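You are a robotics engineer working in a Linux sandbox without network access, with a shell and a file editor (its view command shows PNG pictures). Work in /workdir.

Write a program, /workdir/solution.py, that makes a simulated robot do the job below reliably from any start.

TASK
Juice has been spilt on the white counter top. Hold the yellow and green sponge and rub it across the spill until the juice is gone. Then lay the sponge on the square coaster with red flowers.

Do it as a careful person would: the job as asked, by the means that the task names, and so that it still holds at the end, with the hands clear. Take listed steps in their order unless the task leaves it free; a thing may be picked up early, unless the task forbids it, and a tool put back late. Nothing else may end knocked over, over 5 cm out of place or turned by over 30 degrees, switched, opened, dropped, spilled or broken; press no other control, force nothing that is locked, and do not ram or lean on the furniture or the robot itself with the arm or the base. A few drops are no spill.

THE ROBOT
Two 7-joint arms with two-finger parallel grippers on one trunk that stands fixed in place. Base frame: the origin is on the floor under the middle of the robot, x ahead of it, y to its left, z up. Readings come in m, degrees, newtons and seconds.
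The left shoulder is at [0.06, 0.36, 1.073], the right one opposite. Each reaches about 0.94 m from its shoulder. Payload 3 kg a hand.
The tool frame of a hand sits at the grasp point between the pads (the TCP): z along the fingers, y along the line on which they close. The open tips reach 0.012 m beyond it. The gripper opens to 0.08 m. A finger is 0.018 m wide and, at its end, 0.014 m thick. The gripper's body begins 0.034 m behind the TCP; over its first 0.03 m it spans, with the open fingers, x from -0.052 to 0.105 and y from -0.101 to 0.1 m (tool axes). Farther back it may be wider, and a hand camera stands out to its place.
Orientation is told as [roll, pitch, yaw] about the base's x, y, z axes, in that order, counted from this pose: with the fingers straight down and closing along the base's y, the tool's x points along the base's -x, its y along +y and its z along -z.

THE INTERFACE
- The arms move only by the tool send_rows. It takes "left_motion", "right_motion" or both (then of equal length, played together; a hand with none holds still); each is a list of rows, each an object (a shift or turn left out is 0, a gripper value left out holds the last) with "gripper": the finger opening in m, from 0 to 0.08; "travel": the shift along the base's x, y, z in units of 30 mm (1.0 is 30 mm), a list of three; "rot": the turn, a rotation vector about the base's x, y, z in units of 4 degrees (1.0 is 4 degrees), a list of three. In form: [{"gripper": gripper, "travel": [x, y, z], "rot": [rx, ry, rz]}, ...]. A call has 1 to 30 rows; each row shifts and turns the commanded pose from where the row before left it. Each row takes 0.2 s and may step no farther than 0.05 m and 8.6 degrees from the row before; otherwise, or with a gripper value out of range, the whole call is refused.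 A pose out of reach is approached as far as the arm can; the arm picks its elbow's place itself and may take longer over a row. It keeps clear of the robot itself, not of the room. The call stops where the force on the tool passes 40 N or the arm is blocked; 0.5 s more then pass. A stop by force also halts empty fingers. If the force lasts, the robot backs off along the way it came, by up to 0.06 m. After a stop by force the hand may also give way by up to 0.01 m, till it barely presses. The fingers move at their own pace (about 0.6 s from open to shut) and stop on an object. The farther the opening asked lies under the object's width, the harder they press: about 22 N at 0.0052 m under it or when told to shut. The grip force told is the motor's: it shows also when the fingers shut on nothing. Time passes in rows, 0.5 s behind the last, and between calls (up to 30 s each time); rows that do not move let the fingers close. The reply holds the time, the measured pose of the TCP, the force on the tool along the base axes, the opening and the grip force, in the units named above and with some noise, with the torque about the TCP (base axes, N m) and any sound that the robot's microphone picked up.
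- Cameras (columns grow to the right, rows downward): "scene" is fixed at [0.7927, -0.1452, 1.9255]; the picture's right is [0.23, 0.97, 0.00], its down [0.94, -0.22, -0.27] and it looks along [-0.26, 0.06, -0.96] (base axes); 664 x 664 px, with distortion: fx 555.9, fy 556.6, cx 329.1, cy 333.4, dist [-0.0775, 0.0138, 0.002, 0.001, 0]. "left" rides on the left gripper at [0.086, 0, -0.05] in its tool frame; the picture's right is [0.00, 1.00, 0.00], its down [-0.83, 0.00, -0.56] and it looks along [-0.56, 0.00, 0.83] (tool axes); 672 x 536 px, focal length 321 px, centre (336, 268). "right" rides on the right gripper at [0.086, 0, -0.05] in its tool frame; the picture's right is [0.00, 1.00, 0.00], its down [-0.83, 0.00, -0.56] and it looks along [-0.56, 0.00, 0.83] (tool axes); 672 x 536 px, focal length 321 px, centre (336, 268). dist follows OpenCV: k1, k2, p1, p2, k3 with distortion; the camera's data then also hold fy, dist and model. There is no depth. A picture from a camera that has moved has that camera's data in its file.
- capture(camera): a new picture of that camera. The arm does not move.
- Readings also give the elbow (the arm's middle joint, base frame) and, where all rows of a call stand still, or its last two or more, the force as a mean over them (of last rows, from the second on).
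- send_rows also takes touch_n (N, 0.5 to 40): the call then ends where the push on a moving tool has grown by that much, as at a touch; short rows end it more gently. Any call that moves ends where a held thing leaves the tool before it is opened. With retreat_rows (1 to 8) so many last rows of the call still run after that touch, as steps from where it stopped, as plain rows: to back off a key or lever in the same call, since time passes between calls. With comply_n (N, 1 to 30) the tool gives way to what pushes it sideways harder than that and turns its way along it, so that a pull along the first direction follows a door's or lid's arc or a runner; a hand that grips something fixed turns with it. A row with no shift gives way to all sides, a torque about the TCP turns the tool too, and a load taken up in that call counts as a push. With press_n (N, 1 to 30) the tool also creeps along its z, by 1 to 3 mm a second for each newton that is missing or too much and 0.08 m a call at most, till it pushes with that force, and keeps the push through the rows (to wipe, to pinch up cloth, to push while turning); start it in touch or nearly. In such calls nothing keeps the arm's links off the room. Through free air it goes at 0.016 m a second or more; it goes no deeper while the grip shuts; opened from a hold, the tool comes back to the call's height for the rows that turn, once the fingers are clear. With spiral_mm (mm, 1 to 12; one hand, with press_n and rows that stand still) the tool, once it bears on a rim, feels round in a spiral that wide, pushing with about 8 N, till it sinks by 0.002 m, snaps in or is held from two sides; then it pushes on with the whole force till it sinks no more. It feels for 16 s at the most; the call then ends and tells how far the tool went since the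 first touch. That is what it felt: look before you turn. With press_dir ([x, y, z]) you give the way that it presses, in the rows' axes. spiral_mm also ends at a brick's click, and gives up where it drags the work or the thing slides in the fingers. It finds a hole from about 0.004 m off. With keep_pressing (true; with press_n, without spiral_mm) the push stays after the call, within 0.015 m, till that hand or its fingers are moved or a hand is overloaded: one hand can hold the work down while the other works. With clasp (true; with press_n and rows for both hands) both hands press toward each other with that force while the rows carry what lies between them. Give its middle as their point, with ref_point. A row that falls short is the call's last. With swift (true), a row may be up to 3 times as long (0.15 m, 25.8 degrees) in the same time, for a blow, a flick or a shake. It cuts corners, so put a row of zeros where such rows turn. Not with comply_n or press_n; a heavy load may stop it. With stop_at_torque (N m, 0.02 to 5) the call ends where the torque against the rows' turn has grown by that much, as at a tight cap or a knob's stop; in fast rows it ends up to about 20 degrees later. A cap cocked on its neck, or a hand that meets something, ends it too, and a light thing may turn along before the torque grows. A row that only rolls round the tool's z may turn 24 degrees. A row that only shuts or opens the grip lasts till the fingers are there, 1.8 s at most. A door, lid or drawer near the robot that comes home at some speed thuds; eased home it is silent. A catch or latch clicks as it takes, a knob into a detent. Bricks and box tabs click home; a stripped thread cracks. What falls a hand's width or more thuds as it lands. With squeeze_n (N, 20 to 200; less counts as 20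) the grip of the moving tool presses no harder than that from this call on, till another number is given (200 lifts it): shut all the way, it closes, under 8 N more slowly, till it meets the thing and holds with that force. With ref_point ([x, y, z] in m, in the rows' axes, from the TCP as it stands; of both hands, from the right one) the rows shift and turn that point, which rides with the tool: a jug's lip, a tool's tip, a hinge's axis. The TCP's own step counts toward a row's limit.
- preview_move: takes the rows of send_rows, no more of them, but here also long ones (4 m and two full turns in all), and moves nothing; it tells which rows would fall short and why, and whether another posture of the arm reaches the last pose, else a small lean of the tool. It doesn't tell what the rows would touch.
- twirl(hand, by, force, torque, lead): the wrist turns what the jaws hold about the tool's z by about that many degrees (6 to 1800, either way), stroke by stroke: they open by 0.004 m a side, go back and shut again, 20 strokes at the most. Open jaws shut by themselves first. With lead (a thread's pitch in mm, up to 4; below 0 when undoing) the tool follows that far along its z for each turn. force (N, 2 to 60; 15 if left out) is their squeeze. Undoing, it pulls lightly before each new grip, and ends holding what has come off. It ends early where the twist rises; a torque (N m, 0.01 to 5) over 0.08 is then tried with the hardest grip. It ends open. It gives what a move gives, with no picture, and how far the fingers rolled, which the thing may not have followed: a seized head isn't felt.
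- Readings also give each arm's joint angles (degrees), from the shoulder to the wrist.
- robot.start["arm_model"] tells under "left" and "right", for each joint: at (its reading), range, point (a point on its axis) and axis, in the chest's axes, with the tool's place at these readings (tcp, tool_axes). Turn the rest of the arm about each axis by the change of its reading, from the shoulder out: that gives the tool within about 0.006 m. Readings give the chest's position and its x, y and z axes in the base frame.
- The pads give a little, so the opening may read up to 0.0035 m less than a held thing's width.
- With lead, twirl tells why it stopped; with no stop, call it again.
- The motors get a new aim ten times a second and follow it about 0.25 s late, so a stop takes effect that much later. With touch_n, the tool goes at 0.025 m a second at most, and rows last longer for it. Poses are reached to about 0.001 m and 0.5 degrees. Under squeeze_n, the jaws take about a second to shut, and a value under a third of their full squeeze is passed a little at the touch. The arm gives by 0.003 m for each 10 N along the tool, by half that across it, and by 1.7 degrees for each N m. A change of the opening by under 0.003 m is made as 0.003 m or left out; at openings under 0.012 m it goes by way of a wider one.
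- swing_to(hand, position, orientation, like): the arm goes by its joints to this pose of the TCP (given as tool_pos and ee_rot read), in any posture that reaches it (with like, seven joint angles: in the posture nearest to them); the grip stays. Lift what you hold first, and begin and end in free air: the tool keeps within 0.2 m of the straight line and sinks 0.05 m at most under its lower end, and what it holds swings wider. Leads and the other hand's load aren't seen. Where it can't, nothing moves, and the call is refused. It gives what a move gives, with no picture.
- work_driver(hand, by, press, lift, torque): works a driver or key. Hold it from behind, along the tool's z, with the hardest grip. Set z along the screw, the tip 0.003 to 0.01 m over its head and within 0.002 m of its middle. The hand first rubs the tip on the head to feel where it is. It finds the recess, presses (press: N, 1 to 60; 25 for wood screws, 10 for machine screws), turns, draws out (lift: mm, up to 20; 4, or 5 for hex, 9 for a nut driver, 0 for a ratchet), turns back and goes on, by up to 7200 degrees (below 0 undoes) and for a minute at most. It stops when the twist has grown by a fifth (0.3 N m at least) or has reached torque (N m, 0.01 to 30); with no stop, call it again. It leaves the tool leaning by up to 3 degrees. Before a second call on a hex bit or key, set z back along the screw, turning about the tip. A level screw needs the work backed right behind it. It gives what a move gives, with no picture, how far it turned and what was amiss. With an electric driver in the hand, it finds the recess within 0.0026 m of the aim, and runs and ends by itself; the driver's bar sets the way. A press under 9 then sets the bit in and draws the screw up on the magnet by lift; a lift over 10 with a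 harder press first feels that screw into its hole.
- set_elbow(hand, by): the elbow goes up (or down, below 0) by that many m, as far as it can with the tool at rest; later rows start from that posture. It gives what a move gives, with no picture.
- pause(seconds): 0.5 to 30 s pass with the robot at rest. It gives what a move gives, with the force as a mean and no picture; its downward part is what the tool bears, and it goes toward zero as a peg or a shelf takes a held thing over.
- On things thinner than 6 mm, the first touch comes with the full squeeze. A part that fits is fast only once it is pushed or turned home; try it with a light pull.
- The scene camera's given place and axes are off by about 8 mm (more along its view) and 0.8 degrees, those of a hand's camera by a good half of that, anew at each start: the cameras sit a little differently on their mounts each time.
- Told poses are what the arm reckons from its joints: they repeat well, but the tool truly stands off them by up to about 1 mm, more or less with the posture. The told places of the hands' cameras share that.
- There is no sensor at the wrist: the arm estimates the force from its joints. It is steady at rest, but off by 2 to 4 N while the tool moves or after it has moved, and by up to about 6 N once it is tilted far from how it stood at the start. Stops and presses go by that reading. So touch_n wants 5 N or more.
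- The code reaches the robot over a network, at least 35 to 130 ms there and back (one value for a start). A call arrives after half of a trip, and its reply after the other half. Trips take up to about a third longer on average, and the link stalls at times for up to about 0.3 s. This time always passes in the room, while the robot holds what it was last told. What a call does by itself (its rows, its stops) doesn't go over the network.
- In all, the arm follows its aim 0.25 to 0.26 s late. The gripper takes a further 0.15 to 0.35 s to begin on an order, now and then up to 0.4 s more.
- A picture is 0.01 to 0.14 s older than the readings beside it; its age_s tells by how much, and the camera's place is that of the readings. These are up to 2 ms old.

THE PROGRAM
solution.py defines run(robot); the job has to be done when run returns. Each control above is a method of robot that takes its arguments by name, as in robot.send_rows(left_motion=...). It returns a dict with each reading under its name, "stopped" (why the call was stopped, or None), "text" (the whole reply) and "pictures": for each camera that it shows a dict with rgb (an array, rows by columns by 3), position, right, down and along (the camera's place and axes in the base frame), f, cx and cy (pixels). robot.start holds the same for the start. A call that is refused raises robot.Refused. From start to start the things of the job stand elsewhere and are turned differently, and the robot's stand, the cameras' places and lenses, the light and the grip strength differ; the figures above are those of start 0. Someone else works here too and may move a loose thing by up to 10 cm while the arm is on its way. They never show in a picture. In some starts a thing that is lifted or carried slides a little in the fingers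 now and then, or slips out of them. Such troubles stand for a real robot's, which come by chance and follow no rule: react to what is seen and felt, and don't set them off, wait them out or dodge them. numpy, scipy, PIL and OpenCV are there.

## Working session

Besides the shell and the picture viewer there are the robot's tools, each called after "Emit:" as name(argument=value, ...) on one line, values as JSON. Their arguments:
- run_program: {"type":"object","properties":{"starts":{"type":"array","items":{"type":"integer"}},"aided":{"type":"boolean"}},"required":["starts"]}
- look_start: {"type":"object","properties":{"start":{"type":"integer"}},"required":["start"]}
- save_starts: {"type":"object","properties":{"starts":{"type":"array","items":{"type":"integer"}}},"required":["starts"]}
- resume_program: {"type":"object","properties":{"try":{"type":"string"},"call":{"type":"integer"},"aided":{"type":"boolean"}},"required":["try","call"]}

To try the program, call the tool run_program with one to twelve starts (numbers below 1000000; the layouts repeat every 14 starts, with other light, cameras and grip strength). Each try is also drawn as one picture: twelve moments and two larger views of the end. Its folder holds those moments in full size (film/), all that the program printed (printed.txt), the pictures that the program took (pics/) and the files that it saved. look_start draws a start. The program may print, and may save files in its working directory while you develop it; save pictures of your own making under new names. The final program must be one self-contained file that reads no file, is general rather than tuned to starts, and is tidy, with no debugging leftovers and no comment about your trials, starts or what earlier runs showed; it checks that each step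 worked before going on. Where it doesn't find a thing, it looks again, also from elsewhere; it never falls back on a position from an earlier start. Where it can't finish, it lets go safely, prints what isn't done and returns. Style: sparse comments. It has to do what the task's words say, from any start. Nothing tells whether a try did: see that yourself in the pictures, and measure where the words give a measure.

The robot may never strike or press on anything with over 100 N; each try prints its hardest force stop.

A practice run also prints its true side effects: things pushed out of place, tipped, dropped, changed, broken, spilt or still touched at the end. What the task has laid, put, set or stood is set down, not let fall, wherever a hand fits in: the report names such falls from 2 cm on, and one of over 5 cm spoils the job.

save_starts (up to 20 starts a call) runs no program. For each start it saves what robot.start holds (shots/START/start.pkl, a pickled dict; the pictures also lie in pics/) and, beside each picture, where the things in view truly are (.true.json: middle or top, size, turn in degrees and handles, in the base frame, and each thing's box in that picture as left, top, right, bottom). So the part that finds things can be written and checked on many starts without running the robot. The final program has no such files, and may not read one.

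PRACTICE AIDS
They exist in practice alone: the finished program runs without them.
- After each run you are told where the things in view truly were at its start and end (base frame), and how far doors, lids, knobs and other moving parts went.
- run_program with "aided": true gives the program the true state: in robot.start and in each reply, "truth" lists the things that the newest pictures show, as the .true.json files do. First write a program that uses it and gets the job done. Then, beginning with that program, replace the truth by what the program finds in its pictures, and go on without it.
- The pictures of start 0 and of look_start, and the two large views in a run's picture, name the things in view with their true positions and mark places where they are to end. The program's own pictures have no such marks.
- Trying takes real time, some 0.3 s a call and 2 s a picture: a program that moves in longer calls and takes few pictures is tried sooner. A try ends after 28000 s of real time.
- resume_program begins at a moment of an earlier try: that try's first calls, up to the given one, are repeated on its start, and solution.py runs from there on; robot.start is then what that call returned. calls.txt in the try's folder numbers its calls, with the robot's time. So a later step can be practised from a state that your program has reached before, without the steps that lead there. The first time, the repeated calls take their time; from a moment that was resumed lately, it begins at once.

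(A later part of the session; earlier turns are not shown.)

```bash
cd /workdir; ls; ls runs; wc -l dev/*.py; cat runs/006_start6/printed.txt | head -150
```

```text
dev
pics
runs
shots
solution.py
start0
002_start13
003_start3
006_start3
006_start6
   27 dev/base.py
   25 dev/common.py
    9 dev/mont.py
  521 dev/p1.py
  509 dev/p2.py
   29 dev/stats.py
   22 dev/t1.py
   23 dev/t2.py
   16 dev/t3.py
 1181 total
  mount right [-5.6 -0.4 -1.6]
  mount left [5.2 6.3 2.2]
    2.7 right [0.3398, -0.4502, 1.3295] [0.1, -12.2, 48.5] F [0.7, -0.4, 1.7] g 0.08 0.1 q4 121.2 q7 -50.5 
    5.1 left [0.34, 0.4497, 1.3293] [0.2, -12.3, -48.3] F [-0.1, -0.8, -0.9] g 0.08 0.0 q4 121.5 q7 -52.5 
  mount right [-5.7 -0.5 -2.1]
  mount right [-5.6 -0.4 -1.6]
  mount left [5.2 6.3 2.2]
  mount right [-5.7 -0.5 -2.1]
  coaster [('left', [0.528, 0.151], np.float64(0.0087), [0.68, 0.09, 1.0]), ('right', [0.538, 0.157], np.float64(0.0158), [0.57, 0.08, 1.0]), ('scene', [0.534, 0.149], np.float64(0.015), [0.9, 0.12, 1.0]), ('left', [0.531, 0.151], np.float64(0.0039), [0.87, 0.14, 1.0]), ('right', None, None, [0.07, 0.0, 0.0]), ('scene', [0.534, 0.149], np.float64(0.015), [0.92, 0.13, 1.0])]
survey 0.903047744341093 [0.75735423 0.04676923] 1053 Coaster(centre=array([0.53116402, 0.15106679]), yaw=np.int64(14), sigma=np.float64(0.0038893560255346105))
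  mount right [-5.7 -0.5 -2.1]
  options [(np.float64(4.5), 'right', 41, 158), (np.float64(5.2), 'right', 41, 167), (np.float64(6.1), 'right', 36, 158), (np.float64(6.4), 'right', 36, 167)]
    20.6 right [0.8984, -0.23, 1.0269] [-0.1, 40.8, 157.9] F [-1.8, 0.9, -1.7] g 0.08 0.2 q4 71.3 q7 -128.8 
  mount left [5.2 6.3 2.2]
top 0.9123655668248256 [0.74930847 0.05284879]
  close Sponge(centre=array([ 0.951251  , -0.25191995,  0.91236557]), yaw=np.float64(159.8342486612429), lie='flat', sigma=np.float64(0.0028869256384343174)) Sponge(centre=array([ 0.951251  , -0.25191995,  0.91236557]), yaw=np.float64(-20.16575131400645), lie='flat', sigma=np.float64(0.00288692563844616))
  options [(np.float64(2.7), 'right', 41, 160), (np.float64(4.2), 'right', 36, 160), (np.float64(4.5), 'right', 41, 169), (np.float64(5.4), 'right', 36, 169)]
    24.9 right [0.915, -0.2391, 0.9728] [-0.2, 41.1, 159.6] F [0.4, 1.6, -1.3] g 0.08 0.0 q4 67.4 q7 -129.7 
  close Sponge(centre=array([ 0.95215995, -0.25260031,  0.91236557]), yaw=np.float64(159.6585933776577), lie='flat', sigma=np.float64(0.0024292090228763105)) Sponge(centre=array([ 0.95209411, -0.25265116,  0.91088437]), yaw=np.float64(159.6634960319218), lie='flat', sigma=np.float64(0.0024409747093895374))
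  options [(np.float64(2.7), 'right', 41, 160), (np.float64(4.2), 'right', 36, 160), (np.float64(4.4), 'right', 41, 169), (np.float64(5.4), 'right', 36, 169)]
    27.4 right [0.919, -0.2413, 0.9657] [0.0, 41.0, 159.7] F [-1.6, 0.7, -2.3] g 0.08 0.0 q4 65.6 q7 -130.0 
    29.3 right [0.9316, -0.2455, 0.9355] [0.0, 41.0, 159.7] F [-0.7, 2.1, -0.3] g 0.08 0.0 q4 59.6 q7 -130.3 
    31.1 right [0.9313, -0.2452, 0.9364] [-0.1, 41.0, 159.7] F [-0.6, 1.9, 1.0] g 0.0406 7.4 q4 59.7 q7 -130.3 
    32.3 right [0.9307, -0.2447, 0.9642] [-0.1, 41.0, 159.7] F [-2.3, 1.2, -2.4] g 0.041 5.3 q4 60.3 q7 -131.4 stopped in row 3 (right hand): the held thing left the tool; the commanded pose is now the measured one
Setback: stopped in row 3 (right hand): the held thing left the tool; the commanded pose is now the measured one
    33.5 right [0.931, -0.2443, 0.9432] [-0.1, 41.1, 159.7] F [-1.0, 0.5, 0.0] g 0.0411 5.7 q4 60.0 q7 -130.3 
    34.6 right [0.9309, -0.2442, 0.9358] [-0.1, 41.1, 159.7] F [-0.5, 0.7, 1.9] g 0.0413 6.9 q4 59.9 q7 -129.8 
    36.8 right [0.9309, -0.2442, 0.934] [-0.1, 41.1, 159.7] F [-3.0, -0.9, -1.0] g 0.08 0.2 q4 59.9 q7 -129.7 
    38.5 right [0.8909, -0.23, 1.0313] [-0.1, 41.1, 159.7] F [1.8, 2.5, -1.5] g 0.08 0.0 q4 74.8 q7 -128.9 
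    39.9 right [0.8909, -0.2299, 1.0317] [-0.1, 41.1, 159.7] F [1.4, 2.7, -2.0] g 0.08 0.3 q4 74.8 q7 -128.9 
  options [(np.float64(2.7), 'right', 41, 160), (np.float64(4.1), 'right', 36, 160), (np.float64(4.3), 'right', 41, 169), (np.float64(5.4), 'right', 36, 169)]
    43.3 right [0.891, -0.2279, 1.0354] [-0.1, 41.2, 159.7] F [1.8, 2.4, -3.3] g 0.08 0.1 q4 74.5 q7 -128.9 
  close Sponge(centre=array([ 0.95120541, -0.25061318,  0.91236557]), yaw=np.float64(159.48627964607618), lie='flat', sigma=np.float64(0.002973539700707652)) Sponge(centre=array([ 0.95124211, -0.25064014,  0.91203901]), yaw=np.float64(-20.525443291837696), lie='flat', sigma=np.float64(0.0029761981806759544))
  options [(np.float64(2.7), 'right', 41, 159), (np.float64(4.1), 'right', 36, 159), (np.float64(4.4), 'right', 41, 168), (np.float64(5.4), 'right', 36, 168)]
    46.0 right [0.9158, -0.2376, 0.9735] [-0.2, 41.2, 159.7] F [0.7, 1.2, 0.9] g 0.08 0.0 q4 66.8 q7 -128.6 
  close Sponge(centre=array([ 0.95218082, -0.25014935,  0.91236557]), yaw=np.float64(-20.3523380986341), lie='flat', sigma=np.float64(0.002432491727067888)) Sponge(centre=array([ 0.95215374, -0.25016664,  0.91184505]), yaw=np.float64(159.61675088634166), lie='flat', sigma=np.float64(0.002436629945416925))
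  options [(np.float64(2.7), 'right', 41, 160), (np.float64(4.3), 'right', 36, 160), (np.float64(4.4), 'right', 41, 169), (np.float64(5.5), 'right', 36, 169)]
    48.3 right [0.9205, -0.2387, 0.9652] [-0.1, 41.2, 159.7] F [0.4, 1.8, -0.6] g 0.08 0.0 q4 64.8 q7 -128.8 
    50.2 right [0.9321, -0.2428, 0.9348] [-0.1, 41.1, 159.7] F [-0.3, -1.1, -1.3] g 0.08 0.1 q4 59.0 q7 -129.1 
    52.0 right [0.932, -0.2426, 0.9354] [-0.1, 41.2, 159.7] F [0.5, -1.0, 0.3] g 0.0417 6.9 q4 59.0 q7 -129.1 
    53.3 right [0.9321, -0.2427, 0.9621] [-0.1, 41.1, 159.7] F [-1.1, 1.5, -1.9] g 0.0415 5.6 q4 59.3 q7 -130.4 
    56.9 right [0.7431, 0.1002, 0.963] [0.4, 41.1, -169.7] F [-0.4, -1.0, 0.0] g 0.0415 6.3 q4 82.8 q7 -125.5 
    58.2 right [0.7429, 0.1007, 0.9409] [0.3, 41.1, -169.7] F [-0.3, 1.6, 1.0] g 0.0415 5.6 q4 82.6 q7 -123.7 
    59.4 right [0.7428, 0.1006, 0.9409] [0.3, 41.1, -169.7] F [-0.2, 1.7, 0.9] g 0.0415 6.5 q4 82.7 q7 -123.8 
    61.3 right [0.7429, 0.1005, 0.9328] [0.3, 41.3, -169.6] F [-1.3, 1.7, 5.5] g 0.0407 7.8 q4 82.5 q7 -122.9 
    62.4 right [0.7429, 0.1005, 0.9327] [0.3, 41.3, -169.6] F [-1.4, 1.8, 5.3] g 0.0407 7.7 q4 82.5 q7 -122.9 
    69.0 right [0.7203, 0.0963, 0.9324] [0.0, 41.0, -169.8] F [-3.7, 1.8, 4.2] g 0.0406 7.1 q4 88.6 q7 -119.0 
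    72.3 right [0.7441, 0.0988, 0.9325] [0.2, 41.0, -169.9] F [0.1, -1.8, 3.4] g 0.0406 6.7 q4 82.3 q7 -122.4 
    73.6 right [0.7431, 0.1001, 0.9626] [0.0, 41.0, -169.7] F [-0.5, 2.3, -2.0] g 0.0328 9.1 q4 83.0 q7 -125.9 stopped in row 3 (right hand): the held thing left the tool; the commanded pose is now the measured one
Setback: stopped in row 3 (right hand): the held thing left the tool; the commanded pose is now the measured one
    74.5 right [0.743, 0.1004, 0.9435] [0.0, 41.0, -169.7] F [-0.6, 0.2, -0.4] g 0.0413 5.8 q4 82.8 q7 -124.4 
    75.7 right [0.7428, 0.1006, 0.9355] [0.0, 41.1, -169.7] F [1.4, -0.2, 2.1] g 0.0416 6.2 q4 82.6 q7 -123.7 
    77.4 right [0.743, 0.1005, 0.9344] [0.0, 41.1, -169.7] F [-0.8, 1.1, -0.3] g 0.0796 0.2 q4 82.6 q7 -123.6 
    79.1 right [0.7005, 0.0924, 1.0319] [0.0, 41.1, -169.7] F [-3.0, 2.8, 1.0] g 0.0796 0.0 q4 93.5 q7 -124.6 
    80.5 right [0.7004, 0.0926, 1.0319] [0.0, 41.1, -169.7] F [-2.1, 2.9, 1.1] g 0.0796 0.0 q4 93.5 q7 -124.6 
  options [(np.float64(2.2), 'right', 41, 190), (np.float64(2.4), 'right', 36, 190), (np.float64(2.7), 'right', 30, 190), (np.float64(3.1), 'left', -10, 10)]
    83.2 right [0.7004, 0.0945, 1.0351] [0.0, 41.1, -170.3] F [0.0, 1.1, -1.1] g 0.0796 0.0 q4 92.9 q7 -124.2 
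  close Sponge(centre=array([0.76403612, 0.10536427, 0.91236557]), yaw=np.float64(9.647758756005464), lie='flat', sigma=np.float64(0.0029720591731121158)) Sponge(centre=array([0.76403609, 0.10536428, 0.91236582]), yaw=np.float64(9.647768958458734), lie='flat', sigma=np.float64(0.0029720570766925422))
  options [(np.float64(2.1), 'right', 41, 190), (np.float64(2.3), 'right', 36, 190), (np.float64(2.7), 'right', 30, 190), (np.float64(3.2), 'left', -10, 10)]
    85.8 right [0.7274, 0.0992, 0.9733] [0.0, 41.1, -170.2] F [-1.0, 0.4, -0.2] g 0.0796 0.1 q4 86.9 q7 -122.5 
  close Sponge(centre=array([0.76506523, 0.1058737 , 0.91236557]), yaw=np.float64(9.692269915184315), lie='flat', sigma=np.float64(0.002429656945418767)) Sponge(centre=array([0.76501557, 0.10577133, 0.91072552]), yaw=np.float64(9.597394729271805), lie='flat', sigma=np.float64(0.0024427138250084496))
  options [(np.float64(2.1), 'right', 41, 190), (np.float64(2.3), 'right', 36, 190), (np.float64(2.7), 'right', 30, 190), (np.float64(3.2), 'left', -10, 10)]
    87.8 right [0.731, 0.1002, 0.9653] [0.0, 41.1, -170.2] F [-2.4, -0.8, 0.0] g 0.0796 0.0 q4 85.7 q7 -122.5 
    89.8 right [0.7436, 0.1025, 0.9351] [0.0, 41.1, -170.2] F [-2.0, 1.5, -1.3] g 0.0796 0.1 q4 81.9 q7 -123.1 
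    91.8 right [0.7434, 0.1024, 0.9356] [0.0, 41.1, -170.2] F [-3.1, 1.5, 1.9] g 0.0413 7.0 q4 82.0 q7 -123.1 
    93.0 right [0.7439, 0.1023, 0.963] [0.0, 41.0, -170.2] F [-0.5, 1.6, -1.2] g 0.0411 6.3 q4 82.3 q7 -125.0 
    94.1 right [0.7441, 0.1003, 0.9629] [0.0, 41.1, -170.2] F [0.2, 3.7, -1.1] g 0.0411 5.9 q4 82.6 q7 -125.0 
    95.4 right [0.7438, 0.1002, 0.9416] [0.0, 41.1, -170.2] F [-1.9, 1.4, 0.8] g 0.0411 6.2 q4 82.4 q7 -123.3 
    96.5 right [0.7439, 0.1, 0.9416] [0.0, 41.0, -170.2] F [-1.8, 1.5, 0.7] g 0.0411 5.8 q4 82.4 q7 -123.3 
    97.7 right [0.7436, 0.1001, 0.9335] [-0.1, 41.2, -170.3] F [-1.8, 0.6, 6.4] g 0.0413 7.3 q4 82.3 q7 -122.4 
    98.9 right [0.7436, 0.1002, 0.9331] [-0.1, 41.2, -170.3] F [-1.8, 0.6, 6.3] g 0.0413 7.3 q4 82.3 q7 -122.4 
    105.4 right [0.7198, 0.0957, 0.9329] [0.0, 41.1, -170.2] F [-3.6, 3.2, 2.5] g 0.0413 6.6 q4 88.8 q7 -119.0 
    108.8 right [0.7441, 0.0984, 0.9327] [0.2, 41.1, -170.3] F [-0.9, -1.9, 2.5] g 0.0413 7.5 q4 82.4 q7 -122.6 
    109.9 right [0.7434, 0.1002, 0.9627] [0.0, 41.0, -170.2] F [-3.2, -0.7, -1.6] g 0.0411 6.0 q4 82.7 q7 -124.8 
    112.0 right [0.6069, -0.0199, 0.9626] [0.0, 41.2, -170.2] F [0.1, 1.3, -0.4] g 0.0411 5.9 q4 123.7 q7 -96.8 
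  coaster [('scene', [0.535, 0.146], np.float64(0.0149), [0.7, 0.13, 1.0]), ('right', None, None, [0.22, 0.01, 0.11]), ('left', [0.523, 0.158], np.float64(0.0086), [0.65, 0.09, 1.0])]
  residue [('scene', 0, np.float64(1.0)), ('right', 0, np.float64(0.9)), ('left', 0, np.float64(1.0))]
    116.6 right [0.5515, 0.0749, 0.9639] [0.1, 41.1, -170.3] F [0.0, 1.2, -2.2] g 0.0411 5.6 q4 120.3 q7 -91.5 
  coaster [('scene', None, None, [0.23, 0.0, 0.9]), ('right', [0.533, 0.148], np.float64(0.0041), [0.41, 0.07, 0.66]), ('left', [0.523, 0.157], np.float64(0.0086), [0.69, 0.1, 1.0])]
    120.9 right [0.5096, 0.1471, 0.9628] [0.2, 41.1, -170.2] F [0.4, 0.4, -2.0] g 0.0411 5.6 q4 115.0 q7 -90.7 
  coaster [('scene', [0.537, 0.146], np.float64(0.0324), [0.28, 0.01, 0.18]), ('right', None, None, [0.12, 0.0, 0.01]), ('left', [0.52, 0.156], np.float64(0.0199), [0.26, 0.0, 0.15])]
    125.0 right [0.5096, 0.147, 0.963] [0.1, 41.1, -170.2] F [0.4, 0.3, -1.9] g 0.0411 5.8 q4 115.1 q7 -90.6 
    125.9 right [0.5093, 0.1471, 0.9476] [0.1, 41.1, -170.2] F [0.4, 2.9, 0.1] g 0.0411 6.3 q4 114.9 q7 -88.4 
    127.0 right [0.5088, 0.1475, 0.9397] [0.0, 41.2, -170.2] F [-0.6, 1.5, 4.0] g 0.0413 6.6 q4 114.7 q7 -87.1 
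    128.8 right [0.5096, 0.1477, 0.9382] [0.0, 41.2, -170.2] F [-1.0, 1.5, 0.4] g 0.08 0.2 q4 114.6 q7 -87.0 
    130.5 right [0.4686, 0.1396, 1.0321] [0.0, 41.2, -170.2] F [-1.1, 1.5, -0.4] g 0.08 0.0 q4 120.2 q7 -93.1 
  coaster [('scene', [0.535, 0.147], np.float64(0.0297), [0.3, 0.0, 0.02]), ('right', [0.531, 0.153], np.float64(0.007), [0.25, 0.0, 0.06]), ('left', [0.523, 0.156], np.float64(0.0199), [0.26, 0.0, 0.03])]
laid Sponge(centre=array([0.53033588, 0.15208467, 0.91636557]), yaw=np.float64(9.119897458290101), lie='flat', sigma=np.float64(0.0029111401787681474)) Coaster(centre=array([0.53050123, 0.15159031]), yaw=np.int64(14), sigma=np.float64(0.006972478117388033)) 0.0005212819184887531
    136.3 right [0.7028, 0.0399, 1.0987] [-0.1, 24.7, -165.1] F [0.9, 0.8, 0.8] g 0.08 0.1 q4 87.9 q7 -160.8 
  residue [('right', 0, np.float64(1.0))]
    142.0 right [0.3396, -0.4493, 1.3296] [0.2, -11.8, 47.9] F [-0.5, 0.8, 1.3] g 0.08 0.0 q4 121.0 q7 -45.6 
Done.
```

```bash
cd /workdir; cat dev/p1.py
```

```text
"""Wipe the juice off the counter with the sponge, then lay the sponge on the coaster.

A pose is [x, y, z, roll, pitch, yaw] of a TCP (m, degrees), with the yaw not wrapped.
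"""
from collections import namedtuple

import cv2
import numpy as np
from scipy import ndimage
from scipy.optimize import least_squares
from scipy.spatial.transform import Rotation

SPONGE = np.array([0.090, 0.060, 0.032])
SPONGE_CORNER = 0.005
COASTER_SIDE, COASTER_CORNER, COASTER_THICK = 0.095, 0.015, 0.004

SIDE = {"right": -1, "left": 1}
OPEN, PINCH = 0.08, 0.04
CARRY, HOVER, PRESS, TIP_GAP = 0.028, 0.10, 0.004, 0.008
WORK_MIDDLE, WORK_HALF = np.array([0.68, 0.0]), 0.52

# Where the finger pads show in a hand camera that sits truly: middle (camera axes), distance apart.
PAD_MIDDLE, PAD_SPAN = np.array([0.0, 0.0422, 0.0941]), 0.09

# Pitch of the hand, and how far the sponge's middle lies ahead of the TCP. Leaning adds reach.
# The camera sticks out on one side, so a steep lean needs the hand turned half round (pitch > 0).
LEANS = [(0, 0.0), (-10, 0.0), (-19, 0.006), (20, -0.004), (30, -0.01), (36, -0.016), (41, -0.021)]
BARRED = 100.0

# The hand as balls: x, y, z (tool frame) and radius.
HAND_BALLS = np.array(
    [[0, y, -0.064, 0.036] for y in (-0.07, -0.035, 0, 0.035, 0.07)]
    + [[0, 0, z, 0.055] for z in (-0.12, -0.16, -0.2, -0.24)]
    + [[0.086, 0, -0.052, 0.024], [0.06, 0, -0.095, 0.025], [-0.034, 0, -0.056, 0.028]])

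Sponge = namedtuple("Sponge", "centre yaw lie sigma")
Coaster = namedtuple("Coaster", "centre yaw sigma")
Grip = namedtuple("Grip", "hand pitch ahead")


# ---------------------------------------------------------------- geometry

def tool_axes(poses):
    turn = Rotation.from_euler("xyz", np.asarray(poses)[..., 3:], degrees=True)
    return turn.as_matrix() * [-1, 1, -1]


def heading(yaw):
    return np.stack([np.cos(np.radians(yaw)), np.sin(np.radians(yaw))], -1)


def wrap(angle, period=360):
    return (angle + period / 2) % period - period / 2


def shoulder(hand):
    return np.array([0.06, 0.36 * SIDE[hand], 1.073])


def finger_balls(opening):
    return np.array([[0, s * (opening / 2 + out), z, radius] for s in (-1, 1) for z, out, radius in
                     ((0.005, 0.006, 0.014), (-0.007, 0.008, 0.015), (-0.019, 0.012, 0.018),
                      (-0.03, 0.016, 0.02))])


def place_balls(balls, poses):
    centres = poses[..., None, :3] + np.einsum("...ij,kj->...ki", tool_axes(poses), balls[:, :3])
    return centres, balls[:, 3]


def wrist(hand, poses):
    """The wrist's centre and the angle of the last joint."""
    axes = tool_axes(poses)
    on_axis = poses[..., :3] - 0.207 * axes[..., 2]
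    back = np.einsum("...i,...ij->...j", shoulder(hand) - on_axis, axes)
    angle = np.degrees(np.arctan2(back[..., 1], back[..., 0]))
    centre = on_axis + 0.088 * np.einsum("...ij,...j->...i", axes[..., :2], heading(angle))
    out = poses[..., :2] - shoulder(hand)[:2]
    rough = poses[..., 5] - np.degrees(np.arctan2(out[..., 1], out[..., 0]))
    return centre, SIDE[hand] * (rough + wrap(angle - rough))


def read_pose(readings, hand):
    return np.array([*readings[hand + "_tool_pos"], *readings[hand + "_ee_rot"]], float)


def disc(radius):
    size = 2 * max(1, int(round(radius))) + 1
    return cv2.getStructuringElement(cv2.MORPH_ELLIPSE, (size, size))


def morph(mask, operation, radius):
    return cv2.morphologyEx(mask.astype(np.uint8), operation, disc(radius)) > 0


def blobs(mask, least):
    count, labels, stats, _ = cv2.connectedComponentsWithStats(mask.astype(np.uint8))
    order = 1 + np.argsort(-stats[1:, cv2.CC_STAT_AREA])
    return [labels == i for i in order[:12] if stats[i, cv2.CC_STAT_AREA] >= least]


def grid(centre, half, step, z):
    ticks = np.arange(-round(half / step), round(half / step) + 1) * step
    x, y = np.meshgrid(centre[0] + ticks, centre[1] + ticks, indexing="ij")
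    return np.stack([x, y, np.full_like(x, z)], -1)


def coaster_distance(points, centre, yaw):
    """Signed distance from the coaster's rim."""
    local = (points[..., :2] - centre) @ np.stack([heading(yaw), heading(yaw + 90)], 1)
    over = np.abs(local) - (COASTER_SIDE / 2 - COASTER_CORNER)
    return (np.linalg.norm(np.maximum(over, 0), axis=-1) + np.minimum(over.max(-1), 0)
            - COASTER_CORNER)


# ---------------------------------------------------------------- pictures

class View:
    """One picture, balanced so that the counter is white, and what the robot hides in it."""

    def __init__(self, camera, picture, readings, shift=None):
        self.camera, self.shot = camera, (camera, picture, readings)
        self.axes = np.array([picture[k] for k in ("right", "down", "along")], float)
        self.position = np.array(picture["position"], float)
        self.slack = 0.03 if camera == "scene" else 0.007
        if shift is not None:
            self.position += shift @ self.axes
            self.slack /= 3
        self.focal = np.array([picture["f"], picture.get("fy", picture["f"])], float)
        self.middle = np.array([picture["cx"], picture["cy"]], float)
        self.dist = np.array(picture.get("dist", np.zeros(5)), float)
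        rgb = cv2.GaussianBlur(np.asarray(picture["rgb"], np.float32)[..., :3], (0, 0), 0.8) + 2
        self.size = np.array(rgb.shape[1::-1])
        self.hidden = self._robot_mask(readings)

        shown = rgb[~self.hidden] if self.hidden.mean() < 0.9 else rgb.reshape(-1, 3)
        light = shown.min(1)
        low, high = np.percentile(light, [78, 94])
        self.rgb = rgb / np.median(shown[(light >= low) & (light <= high)], 0)
        self.light = self.rgb[..., 1]
        self.red = np.log(self.rgb[..., 0] / self.light)
        self.blue = np.log(self.rgb[..., 2] / self.light)
        self.green = (self.red < -0.2) & (self.blue < -0.14) & (self.light < 0.52)
        self.yellow = (self.blue < -0.42) & (np.abs(self.red) < 0.2)
        self.sponge = morph(morph(self.green | self.yellow, cv2.MORPH_CLOSE, 2), cv2.MORPH_OPEN, 2)
        self.bare = (np.abs(self.red) < 0.08) & (np.abs(self.blue) < 0.09) & (self.light > 0.5)

    def _robot_mask(self, readings):
        width, height = self.size
        u, v = np.meshgrid(np.arange(1.5, width, 4), np.arange(1.5, height, 4))
        rays = self.rays(np.stack([u, v], -1))
        mask = np.zeros(u.shape, bool)
        for hand in SIDE:
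            pose = read_pose(readings, hand)
            balls = finger_balls(readings[hand + "_grip_width"])
            if hand != self.camera:
                balls = np.vstack([balls, HAND_BALLS])
            centres, radii = place_balls(balls, pose)
            if hand != self.camera:
                elbow = np.array(readings[hand + "_elbow"], float)
                links = np.vstack([np.linspace(shoulder(hand) - [0, 0, 0.3], shoulder(hand), 4),
                                   np.linspace(shoulder(hand), elbow, 5),
                                   np.linspace(elbow, wrist(hand, pose)[0], 7)])
                centres = np.vstack([centres, links])
                radii = np.r_[radii + 0.005 + self.slack / 2, np.full(len(links), 0.115)]
            offsets = centres - self.position
            depth = rays @ offsets.T
            mask |= ((depth > 0) & ((offsets ** 2).sum(1) - depth ** 2 < radii ** 2)).any(-1)
        return cv2.resize(mask.astype(np.uint8), (width, height), interpolation=cv2.INTER_NEAREST) > 0

    def rays(self, pixels):
        flat = ((pixels - self.middle) / self.focal).reshape(-1, 1, 2)
        flat = cv2.undistortPoints(flat, np.eye(3), self.dist).reshape(pixels.shape)
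        rays = flat @ self.axes[:2] + self.axes[2]
        return rays / np.linalg.norm(rays, axis=-1, keepdims=True)

    def project(self, points):
        local = (points - self.position) @ self.axes.T
        depth = np.maximum(local[..., 2], 1e-4)
        x, y = (np.clip(local[..., i] / depth, -2, 2) for i in (0, 1))
        k1, k2, p1, p2, k3 = self.dist
        r2 = np.minimum(x * x + y * y, 2)
        gain = 1 + r2 * (k1 + r2 * (k2 + r2 * k3))
        bent = np.stack([x * gain + 2 * p1 * x * y + p2 * (r2 + 2 * x * x),
                         y * gain + 2 * p2 * x * y + p1 * (r2 + 2 * y * y)], -1)
        return bent * self.focal + self.middle

    def sample(self, points, *images):
        """The images' values at a 2-D array of points; zero outside the picture."""
        pixels = self.project(points).astype(np.float32)
        values = [cv2.remap(i.astype(np.float32), pixels, None, cv2.INTER_LINEAR) for i in images]
        return [v > 0.5 if i.dtype == bool else v for i, v in zip(images, values)]

    def sigma(self, point):
        """How far off a point on the counter may be seen."""
        offset = np.asarray(point) - self.position
        distance = np.linalg.norm(offset)
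        return (self.slack / 2 + 0.008 * distance) * distance / max(-offset[2], 0.01)

    def clutter(self, top):
        """Large coloured things other than the sponge, the juice and the floor."""
        per_metre = self.focal[0] / (1.2 * max(self.position[2] - top, 0.15))
        mask = ((self.red < -0.09) | (self.red > 0.28)) & (self.light + self.rgb[..., 0] > 0.5)
        mask &= ~morph(self.sponge, cv2.MORPH_DILATE, 4) & ~self.hidden
        mask = morph(morph(mask, cv2.MORPH_OPEN, 1), cv2.MORPH_CLOSE, 0.012 * per_metre)
        mask = sum(blobs(mask, 0.003 * per_metre ** 2), np.zeros_like(mask))
        mask = ndimage.binary_fill_holes(mask)
        return morph(mask, cv2.MORPH_DILATE, (self.slack + 0.002) * per_metre)

    def mount_error(self):
        """The hand camera's shift on its mount (camera axes), from its open pads; or None."""
        dark = (self.light < 0.45) & (np.abs(self.red) < 0.18) & (np.abs(self.blue) < 0.18)
        pads = []
        for side in (-1, 1):
            pad = PAD_MIDDLE + [side * PAD_SPAN / 2, 0, 0]
            expected = pad[:2] / pad[2] * self.focal + self.middle
            for blob in blobs(morph(dark, cv2.MORPH_OPEN, 6), 2500):
                v, u = np.nonzero(blob)
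                centre = np.array([u.mean(), v.mean()])
                if np.linalg.norm(centre - expected) < 55 and np.ptp(u) < 85 and np.ptp(v) < 110:
                    pads.append((centre, len(u)))
                    break
        if len(pads) < 2 or not 0.88 < pads[0][1] / pads[1][1] < 1.14:
            return None
        a, b = ((centre - self.middle) / self.focal for centre, _ in pads)
        return PAD_MIDDLE - np.r_[(a + b) / 2, 1] * PAD_SPAN / np.linalg.norm(a - b)


# ---------------------------------------------------------------- the sponge

LIES = {"flat": (0, 1, 2), "side": (0, 2, 1), "end": (1, 2, 0)}


def sponge_points(centre, yaw, lie="flat"):
    """Points on the sponge's edges; centre is the middle of its underside."""
    arcs = np.array([(SPONGE[:2] / 2 - SPONGE_CORNER) * np.sign(heading(corner))
                     + SPONGE_CORNER * heading(corner + a)
                     for corner in (45, 135, 225, 315) for a in (-45, -15, 15, 45)])
    local = np.vstack([np.c_[arcs, np.full(len(arcs), s * SPONGE[2] / 2)] for s in (-1, 1)])
    local = local[:, LIES[lie]]
    flat = local[:, :2] @ np.stack([heading(yaw), heading(yaw + 90)])
    return np.c_[flat, local[:, 2] - local[:, 2].min()] + centre


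def fit_sponge(view, blob, top):
    """Fit the sponge's outline to a blob. Without the counter's height, that is fitted too."""
    outline = max(cv2.findContours(blob.astype(np.uint8), cv2.RETR_EXTERNAL,
                                   cv2.CHAIN_APPROX_NONE)[0], key=len)[:, 0]
    normals = heading(np.arange(0, 360, 10))
    extremes = outline[np.argmax(outline @ normals.T, 0)]
    support = (extremes * normals).sum(1) + 0.5
    beyond = np.rint(extremes + 4 * normals).astype(int)
    free = ((beyond >= 0) & (beyond < view.size)).all(1)
    if view.camera != "scene":
        free[free] = ~view.hidden[beyond[free, 1], beyond[free, 0]]
    if free.mean() < 0.7:
        return None
    ray = view.rays(outline.mean(0)[None])[0]
    if ray[2] > -0.2:
        return None
    if top is None:
        distance = view.focal[0] * np.sqrt(SPONGE[0] * SPONGE[1] / blob.sum()) / (ray @ view.axes[2]) ** 1.5
    else:
        distance = (top + SPONGE[2] / 2 - view.position[2]) / ray[2]
    guess = view.position + distance * ray - [0, 0, SPONGE[2] / 2]

    def misfit(p, lie):
        centre = [p[0], p[1], p[3] if top is None else top]
        pixels = view.project(sponge_points(centre, np.degrees(p[2]), lie))
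        return ((pixels @ normals.T).max(0) - support)[free]

    best = None
    for lie in (["flat"] if top is None else LIES):
        for yaw in np.radians([0, 60, 120]):
            first = [*guess[:2], yaw, guess[2]][:4 if top is None else 3]
            fit = least_squares(misfit, first, args=(lie,), x_scale="jac", max_nfev=25)
            error = np.sqrt(np.mean(fit.fun ** 2)) * (1 if lie == "flat" else 1.5)
            if best is None or error < best[0]:
                best = error, fit.x, lie
    error, p, lie = best
    if error > 0.7 + 0.025 * np.sqrt(blob.sum()):
        return None
    centre = np.array([p[0], p[1], p[3] if top is None else top])
    return Sponge(centre, np.degrees(p[2]), lie, view.sigma(centre))


def see_sponge(view, top):
    for blob in blobs(view.sponge, 150):
        around = morph(blob, cv2.MORPH_DILATE, 8) & ~morph(blob, cv2.MORPH_DILATE, 4)
        if (view.red[around] < -0.15).mean() > 0.25:
            continue
        sponge = fit_sponge(view, blob, top)
        if sponge and 0.7 < sponge.centre[2] < 1.08 and \
                np.abs(sponge.centre[:2] - WORK_MIDDLE).max() < WORK_HALF:
            return sponge
    return None


def counter_height(views):
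    """The height of the sponge's underside, from its size and the crossing of the views."""
    weight, total = np.zeros((3, 3)), np.zeros(3)
    for view in views:
        sponge = see_sponge(view, None)
        if sponge:
            distance = np.linalg.norm(sponge.centre - view.position)
            along = np.outer(*[(sponge.centre - view.position) / distance] * 2)
            own = ((np.eye(3) - along) / (view.slack / 2 + 0.008 * distance) ** 2
                   + along / (view.slack / 2 + 0.04 * distance ** 2) ** 2)
            weight, total = weight + own, total + own @ sponge.centre
    return np.linalg.solve(weight, total)[2] if weight.any() else None


# ---------------------------------------------------------------- the coaster

def match_coaster(view, around, half, step, yaws, top):
    """The best fit of a dark rim round a pinkish face: score, place, yaw and what the face shows."""
    reach = 0.07
    points = grid(around, half + reach, step, top + COASTER_THICK)
    covered = morph(view.sponge, cv2.MORPH_DILATE, 4)
    if view.camera != "scene":
        covered |= view.hidden
    light, red, shown = view.sample(points, view.light, view.red, ~covered)
    usable = morph(shown, cv2.MORPH_ERODE, 0.002 / step)
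    closed = cv2.morphologyEx(light, cv2.MORPH_CLOSE, disc(0.006 / step))
    line = np.clip((1 - light / np.maximum(closed, 0.05)) / 0.15, 0, 1) * usable
    slope = np.array(np.gradient(cv2.GaussianBlur(red, (0, 0), max(0.0015 / step, 0.8)), step))
    slope = (slope * usable / np.maximum(np.hypot(*slope), 8)).astype(np.float32)
    patch = grid((0, 0), reach, step, 0)
    edge = len(patch) // 2
    best = (-np.inf,)
    for yaw in yaws:
        distance = coaster_distance(patch, 0, yaw)
        inward = -np.array(np.gradient(distance, step))
        rim, outside, beside = (band / band.sum() for band in (
            np.exp(-((distance - at) / max(0.0015, step)) ** 2) for at in (0, 0.002, 0.01)))
        score = (cv2.filter2D(line.astype(np.float32), -1, rim - beside)
                 + sum(cv2.filter2D(s, -1, outside * n) for s, n in zip(slope, inward))
                 - 0.4 * cv2.filter2D(usable.astype(np.float32), -1, rim))[edge:-edge, edge:-edge] / 1.6
        i, j = np.unravel_index(np.argmax(score), score.shape)
        if score[i, j] > best[0]:
            best = score[i, j], points[i + edge, j + edge, :2], yaw
    score, centre, yaw = best
    face = coaster_distance(points, centre, yaw) < -0.006
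    flowers = (face & shown & (red > 0.2)).sum() / face.sum()
    return score, centre, yaw, flowers, shown[face].mean()


def see_coaster(view, top, near=None):
    """The coaster anywhere in the view, or close to a place where it may be partly covered."""
    anywhere = near is None
    if anywhere:
        near = match_coaster(view, WORK_MIDDLE, WORK_HALF, 0.003, range(0, 90, 10), top)[1]
    _, centre, yaw, _, _ = match_coaster(view, near, 0.05, 0.002, range(0, 90, 6), top)
    score, centre, yaw, flowers, shown = match_coaster(
        view, centre, 0.006, 0.001, yaw + np.arange(-4, 5, 2), top)
    view.dbg = (score, flowers, shown)
    if score < (0.4 if anywhere else 0.25) or flowers > 0.3:
        return None
    if flowers < 0.02 and (anywhere or shown > 0.8):
        return None
    return Coaster(centre, yaw, view.sigma([*centre, top]) / min(1, score / 0.6))


def combine(sightings):
    """The weighted middle of the sightings that agree with the surest one."""
    sightings = sorted(filter(None, sightings), key=lambda s: s.sigma)
    if not sightings:
        return None
    best = sightings[0]
    alike = [s for s in sightings
             if np.linalg.norm(s.centre - best.centre) < 3 * (s.sigma + best.sigma)]
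    weights = [s.sigma ** -2 for s in alike]
    return best._replace(centre=np.average([s.centre for s in alike], 0, weights))


# ---------------------------------------------------------------- the juice

def see_spill(view, top):
    """The points of a puddle that the view shows whole, with bare counter round it."""
    step = 0.002
    points = grid(WORK_MIDDLE, WORK_HALF, step, top)
    wet = (view.red > 0.06) & (view.red < 0.3) & (view.blue < -0.1) & (view.blue > -0.42)
    clear = view.bare if view.camera == "scene" else view.bare & ~view.hidden
    wet, clear = view.sample(points, wet & (view.light > 0.4), clear)
    for blob in blobs(morph(wet, cv2.MORPH_OPEN, 2), 0.0008 / step ** 2):
        around = morph(blob, cv2.MORPH_DILATE, 7) & ~morph(blob, cv2.MORPH_DILATE, 4)
        if clear[around].mean() > 0.9:
            return points[blob][:, :2]
    return None


def see_residue(view, spill, coaster, top):
    """Juice left at and round the spill, and the share of that area that the view shows."""
    step = 0.001
    points = grid(spill.mean(0), np.ptp(spill, axis=0).max() / 2 + 0.07, step, top)
    other = morph(view.sponge, cv2.MORPH_DILATE, 6) | view.hidden | view.clutter(top)
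    warmth, red, shown = view.sample(points, view.red - view.blue, view.red, ~other)
    shown = morph(shown, cv2.MORPH_ERODE, 3)
    if coaster:
        shown &= coaster_distance(points, coaster.centre, coaster.yaw) > 0.008 + 2 * view.sigma(points[0, 0])
    marks = np.zeros(shown.shape, bool)
    marks[tuple(np.rint((spill - points[0, 0, :2]) / step).astype(int).T)] = True
    away = ndimage.distance_transform_edt(~marks) * step
    if not shown.any():
        return np.empty((0, 2)), 0.0
    warmth = cv2.GaussianBlur(warmth, (0, 0), 1) - np.median(warmth[shown])
    wet = shown & (away < 0.05) & (warmth > 0.09) & (red > np.median(red[shown]) + 0.025)
    return points[morph(wet, cv2.MORPH_OPEN, 1)][:, :2], shown[away < 0.008].mean()


# ---------------------------------------------------------------- planning

class Room:
    """What stands on the counter, carved from a block of cells, and where the counter is bare."""
    STEP = 0.01

    def __init__(self, top):
        self.top = top
        self.floor_plan = grid(WORK_MIDDLE, WORK_HALF, self.STEP, top)
        self.origin = self.floor_plan[0, 0] + [0, 0, 0.015]
        self.cells = self.floor_plan[:, :, None] + np.outer(0.015 + self.STEP * np.arange(26), [0, 0, 1])
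        self.solid = np.zeros(self.cells.shape[:3], bool)
        self.bare = np.zeros(self.cells.shape[:2], bool)
        self.distance = np.ones(self.solid.shape)

    def update(self, views):
        votes, free = np.zeros(self.solid.shape), np.zeros_like(self.solid)
        bare, warm = np.zeros_like(self.bare), np.zeros_like(self.bare)
        for view in views:
            clutter = view.clutter(self.top)
            seen = view.sample(self.cells.reshape(len(self.cells), -1, 3), clutter, ~clutter & ~view.hidden)
            votes += seen[0].reshape(votes.shape)
            free |= seen[1].reshape(votes.shape)
            open_view = ~clutter & ~view.hidden
            tinted = cv2.GaussianBlur(view.red - view.blue, (0, 0), 2) > 0.06
            tinted &= ~morph(view.sponge, cv2.MORPH_DILATE, 8)
            seen = view.sample(self.floor_plan, (view.bare | view.sponge) & open_view, tinted & open_view)
            bare, warm = bare | seen[0], warm | seen[1]
        self.solid = (self.solid | (votes >= 2)) & ~free
        self.bare = (self.bare | bare) & ~warm
        if self.solid.any():
            self.distance = ndimage.distance_transform_edt(~self.solid, self.STEP)

    def gap(self, centres, radii):
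        index = np.moveaxis((centres - self.origin) / self.STEP, -1, 0)
        above = np.maximum(index[2] - self.solid.shape[2] + 1, 0) * self.STEP
        distance = ndimage.map_coordinates(self.distance, index, order=1, mode="nearest")
        return (np.hypot(distance, above) - radii).min(-1)

    def bare_round(self, places):
        """The radius of bare counter round each place."""
        index = np.moveaxis((places - self.origin[:2]) / self.STEP, -1, 0)
        radius = ndimage.distance_transform_edt(morph(self.bare, cv2.MORPH_CLOSE, 1), self.STEP)
        return ndimage.map_coordinates(radius, index, order=1)

    def strain(self, hand, poses):
        """A cost for poses near the end of the reach, of the wrist's turn, or near the clutter."""
        centre, last_joint = wrist(hand, poses)
        stretch = np.linalg.norm(shoulder(hand) - centre, axis=-1)
        forearm = centre[..., None, :] + (shoulder(hand) - centre)[..., None, :] * [[0], [0.1], [0.2]]
        gap = np.minimum(self.gap(*place_balls(np.vstack([HAND_BALLS, finger_balls(0.07)]), poses)),
                         self.gap(forearm, 0.07))
        twist = np.maximum(-185 - last_joint, last_joint - 95)
        excess = np.maximum([(stretch - 0.675) / 0.02, (0.04 - gap) / 0.018, twist / 10], 0)
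        return (excess ** 2).sum(0) + BARRED * ((stretch > 0.713) | (gap < -0.004) | (twist > 16))


def all_yaws(hand, step):
    return -SIDE[hand] * np.arange(-150.0, 290.0, step)


def grip_pose(grip, places, yaws, z):
    """The pose that has the held sponge's middle over a place and its underside at z."""
    places, yaws = np.asarray(places)[..., :2], np.asarray(yaws, float)
    flat = places - grip.ahead * heading(yaws)
    lean = np.radians(abs(grip.pitch))
    poses = np.zeros(flat.shape[:-1] + (6,))
    poses[..., :2], poses[..., 4], poses[..., 5] = flat, grip.pitch, yaws
    poses[..., 2] = z + TIP_GAP + 0.012 * np.cos(lean) + 0.009 * np.sin(lean)
    return poses


def raised(pose, height):
    return pose + [0, 0, height, 0, 0, 0]


def drawn_back(pose, height):
    """The pose lifted by a height, half along the fingers."""
    fingers = tool_axes(pose)[:, 2]
    return pose + np.r_[0.5 * height * fingers[:2] / fingers[2], height, 0, 0, 0]


def strokes(wet, yaw):
    """A zigzag of the sponge's middle that sweeps the wet points with some overlap."""
    frame = np.stack([heading(yaw), heading(yaw + 90)])
    low, high = (wet @ frame.T).min(0), (wet @ frame.T).max(0)
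    spread = max((high[0] - low[0]) / 2 - 0.016, 0.006)
    lanes = (low[0] + high[0]) / 2 + np.linspace(-spread, spread, 1 + int(np.ceil(spread / 0.015)))
    half = max((high[1] - low[1]) / 2 + 0.008, 0.03)
    ends = (low[1] + high[1]) / 2 + np.array([-half, half])
    return np.array([(a, b) for i, a in enumerate(lanes) for b in ends[::(-1) ** i]]) @ frame


def between(waypoints, step, turn):
    """The poses along straight legs, no more than a step and a turn apart."""
    poses = [waypoints[0]]
    for a, b in zip(waypoints, waypoints[1:]):
        count = max(np.linalg.norm(b[:3] - a[:3]) / step, np.linalg.norm(b[3:] - a[3:]) / turn, 1)
        poses += list(np.linspace(a, b, int(np.ceil(count)) + 1)[1:])
    return np.array(poses)


def rows_along(poses):
    turns = Rotation.from_euler("xyz", poses[:, 3:], degrees=True)
    turns = (turns[1:] * turns[:-1].inv()).as_rotvec(degrees=True)
    return [{"travel": (shift / 0.03).tolist(), "rot": (turn / 4).tolist()}
            for shift, turn in zip(np.diff(poses[:, :3], axis=0), turns)]


def parking(hand):
    return np.array([0.34, 0.45 * SIDE[hand], 1.33, 0, -12, -48 * SIDE[hand]])
```

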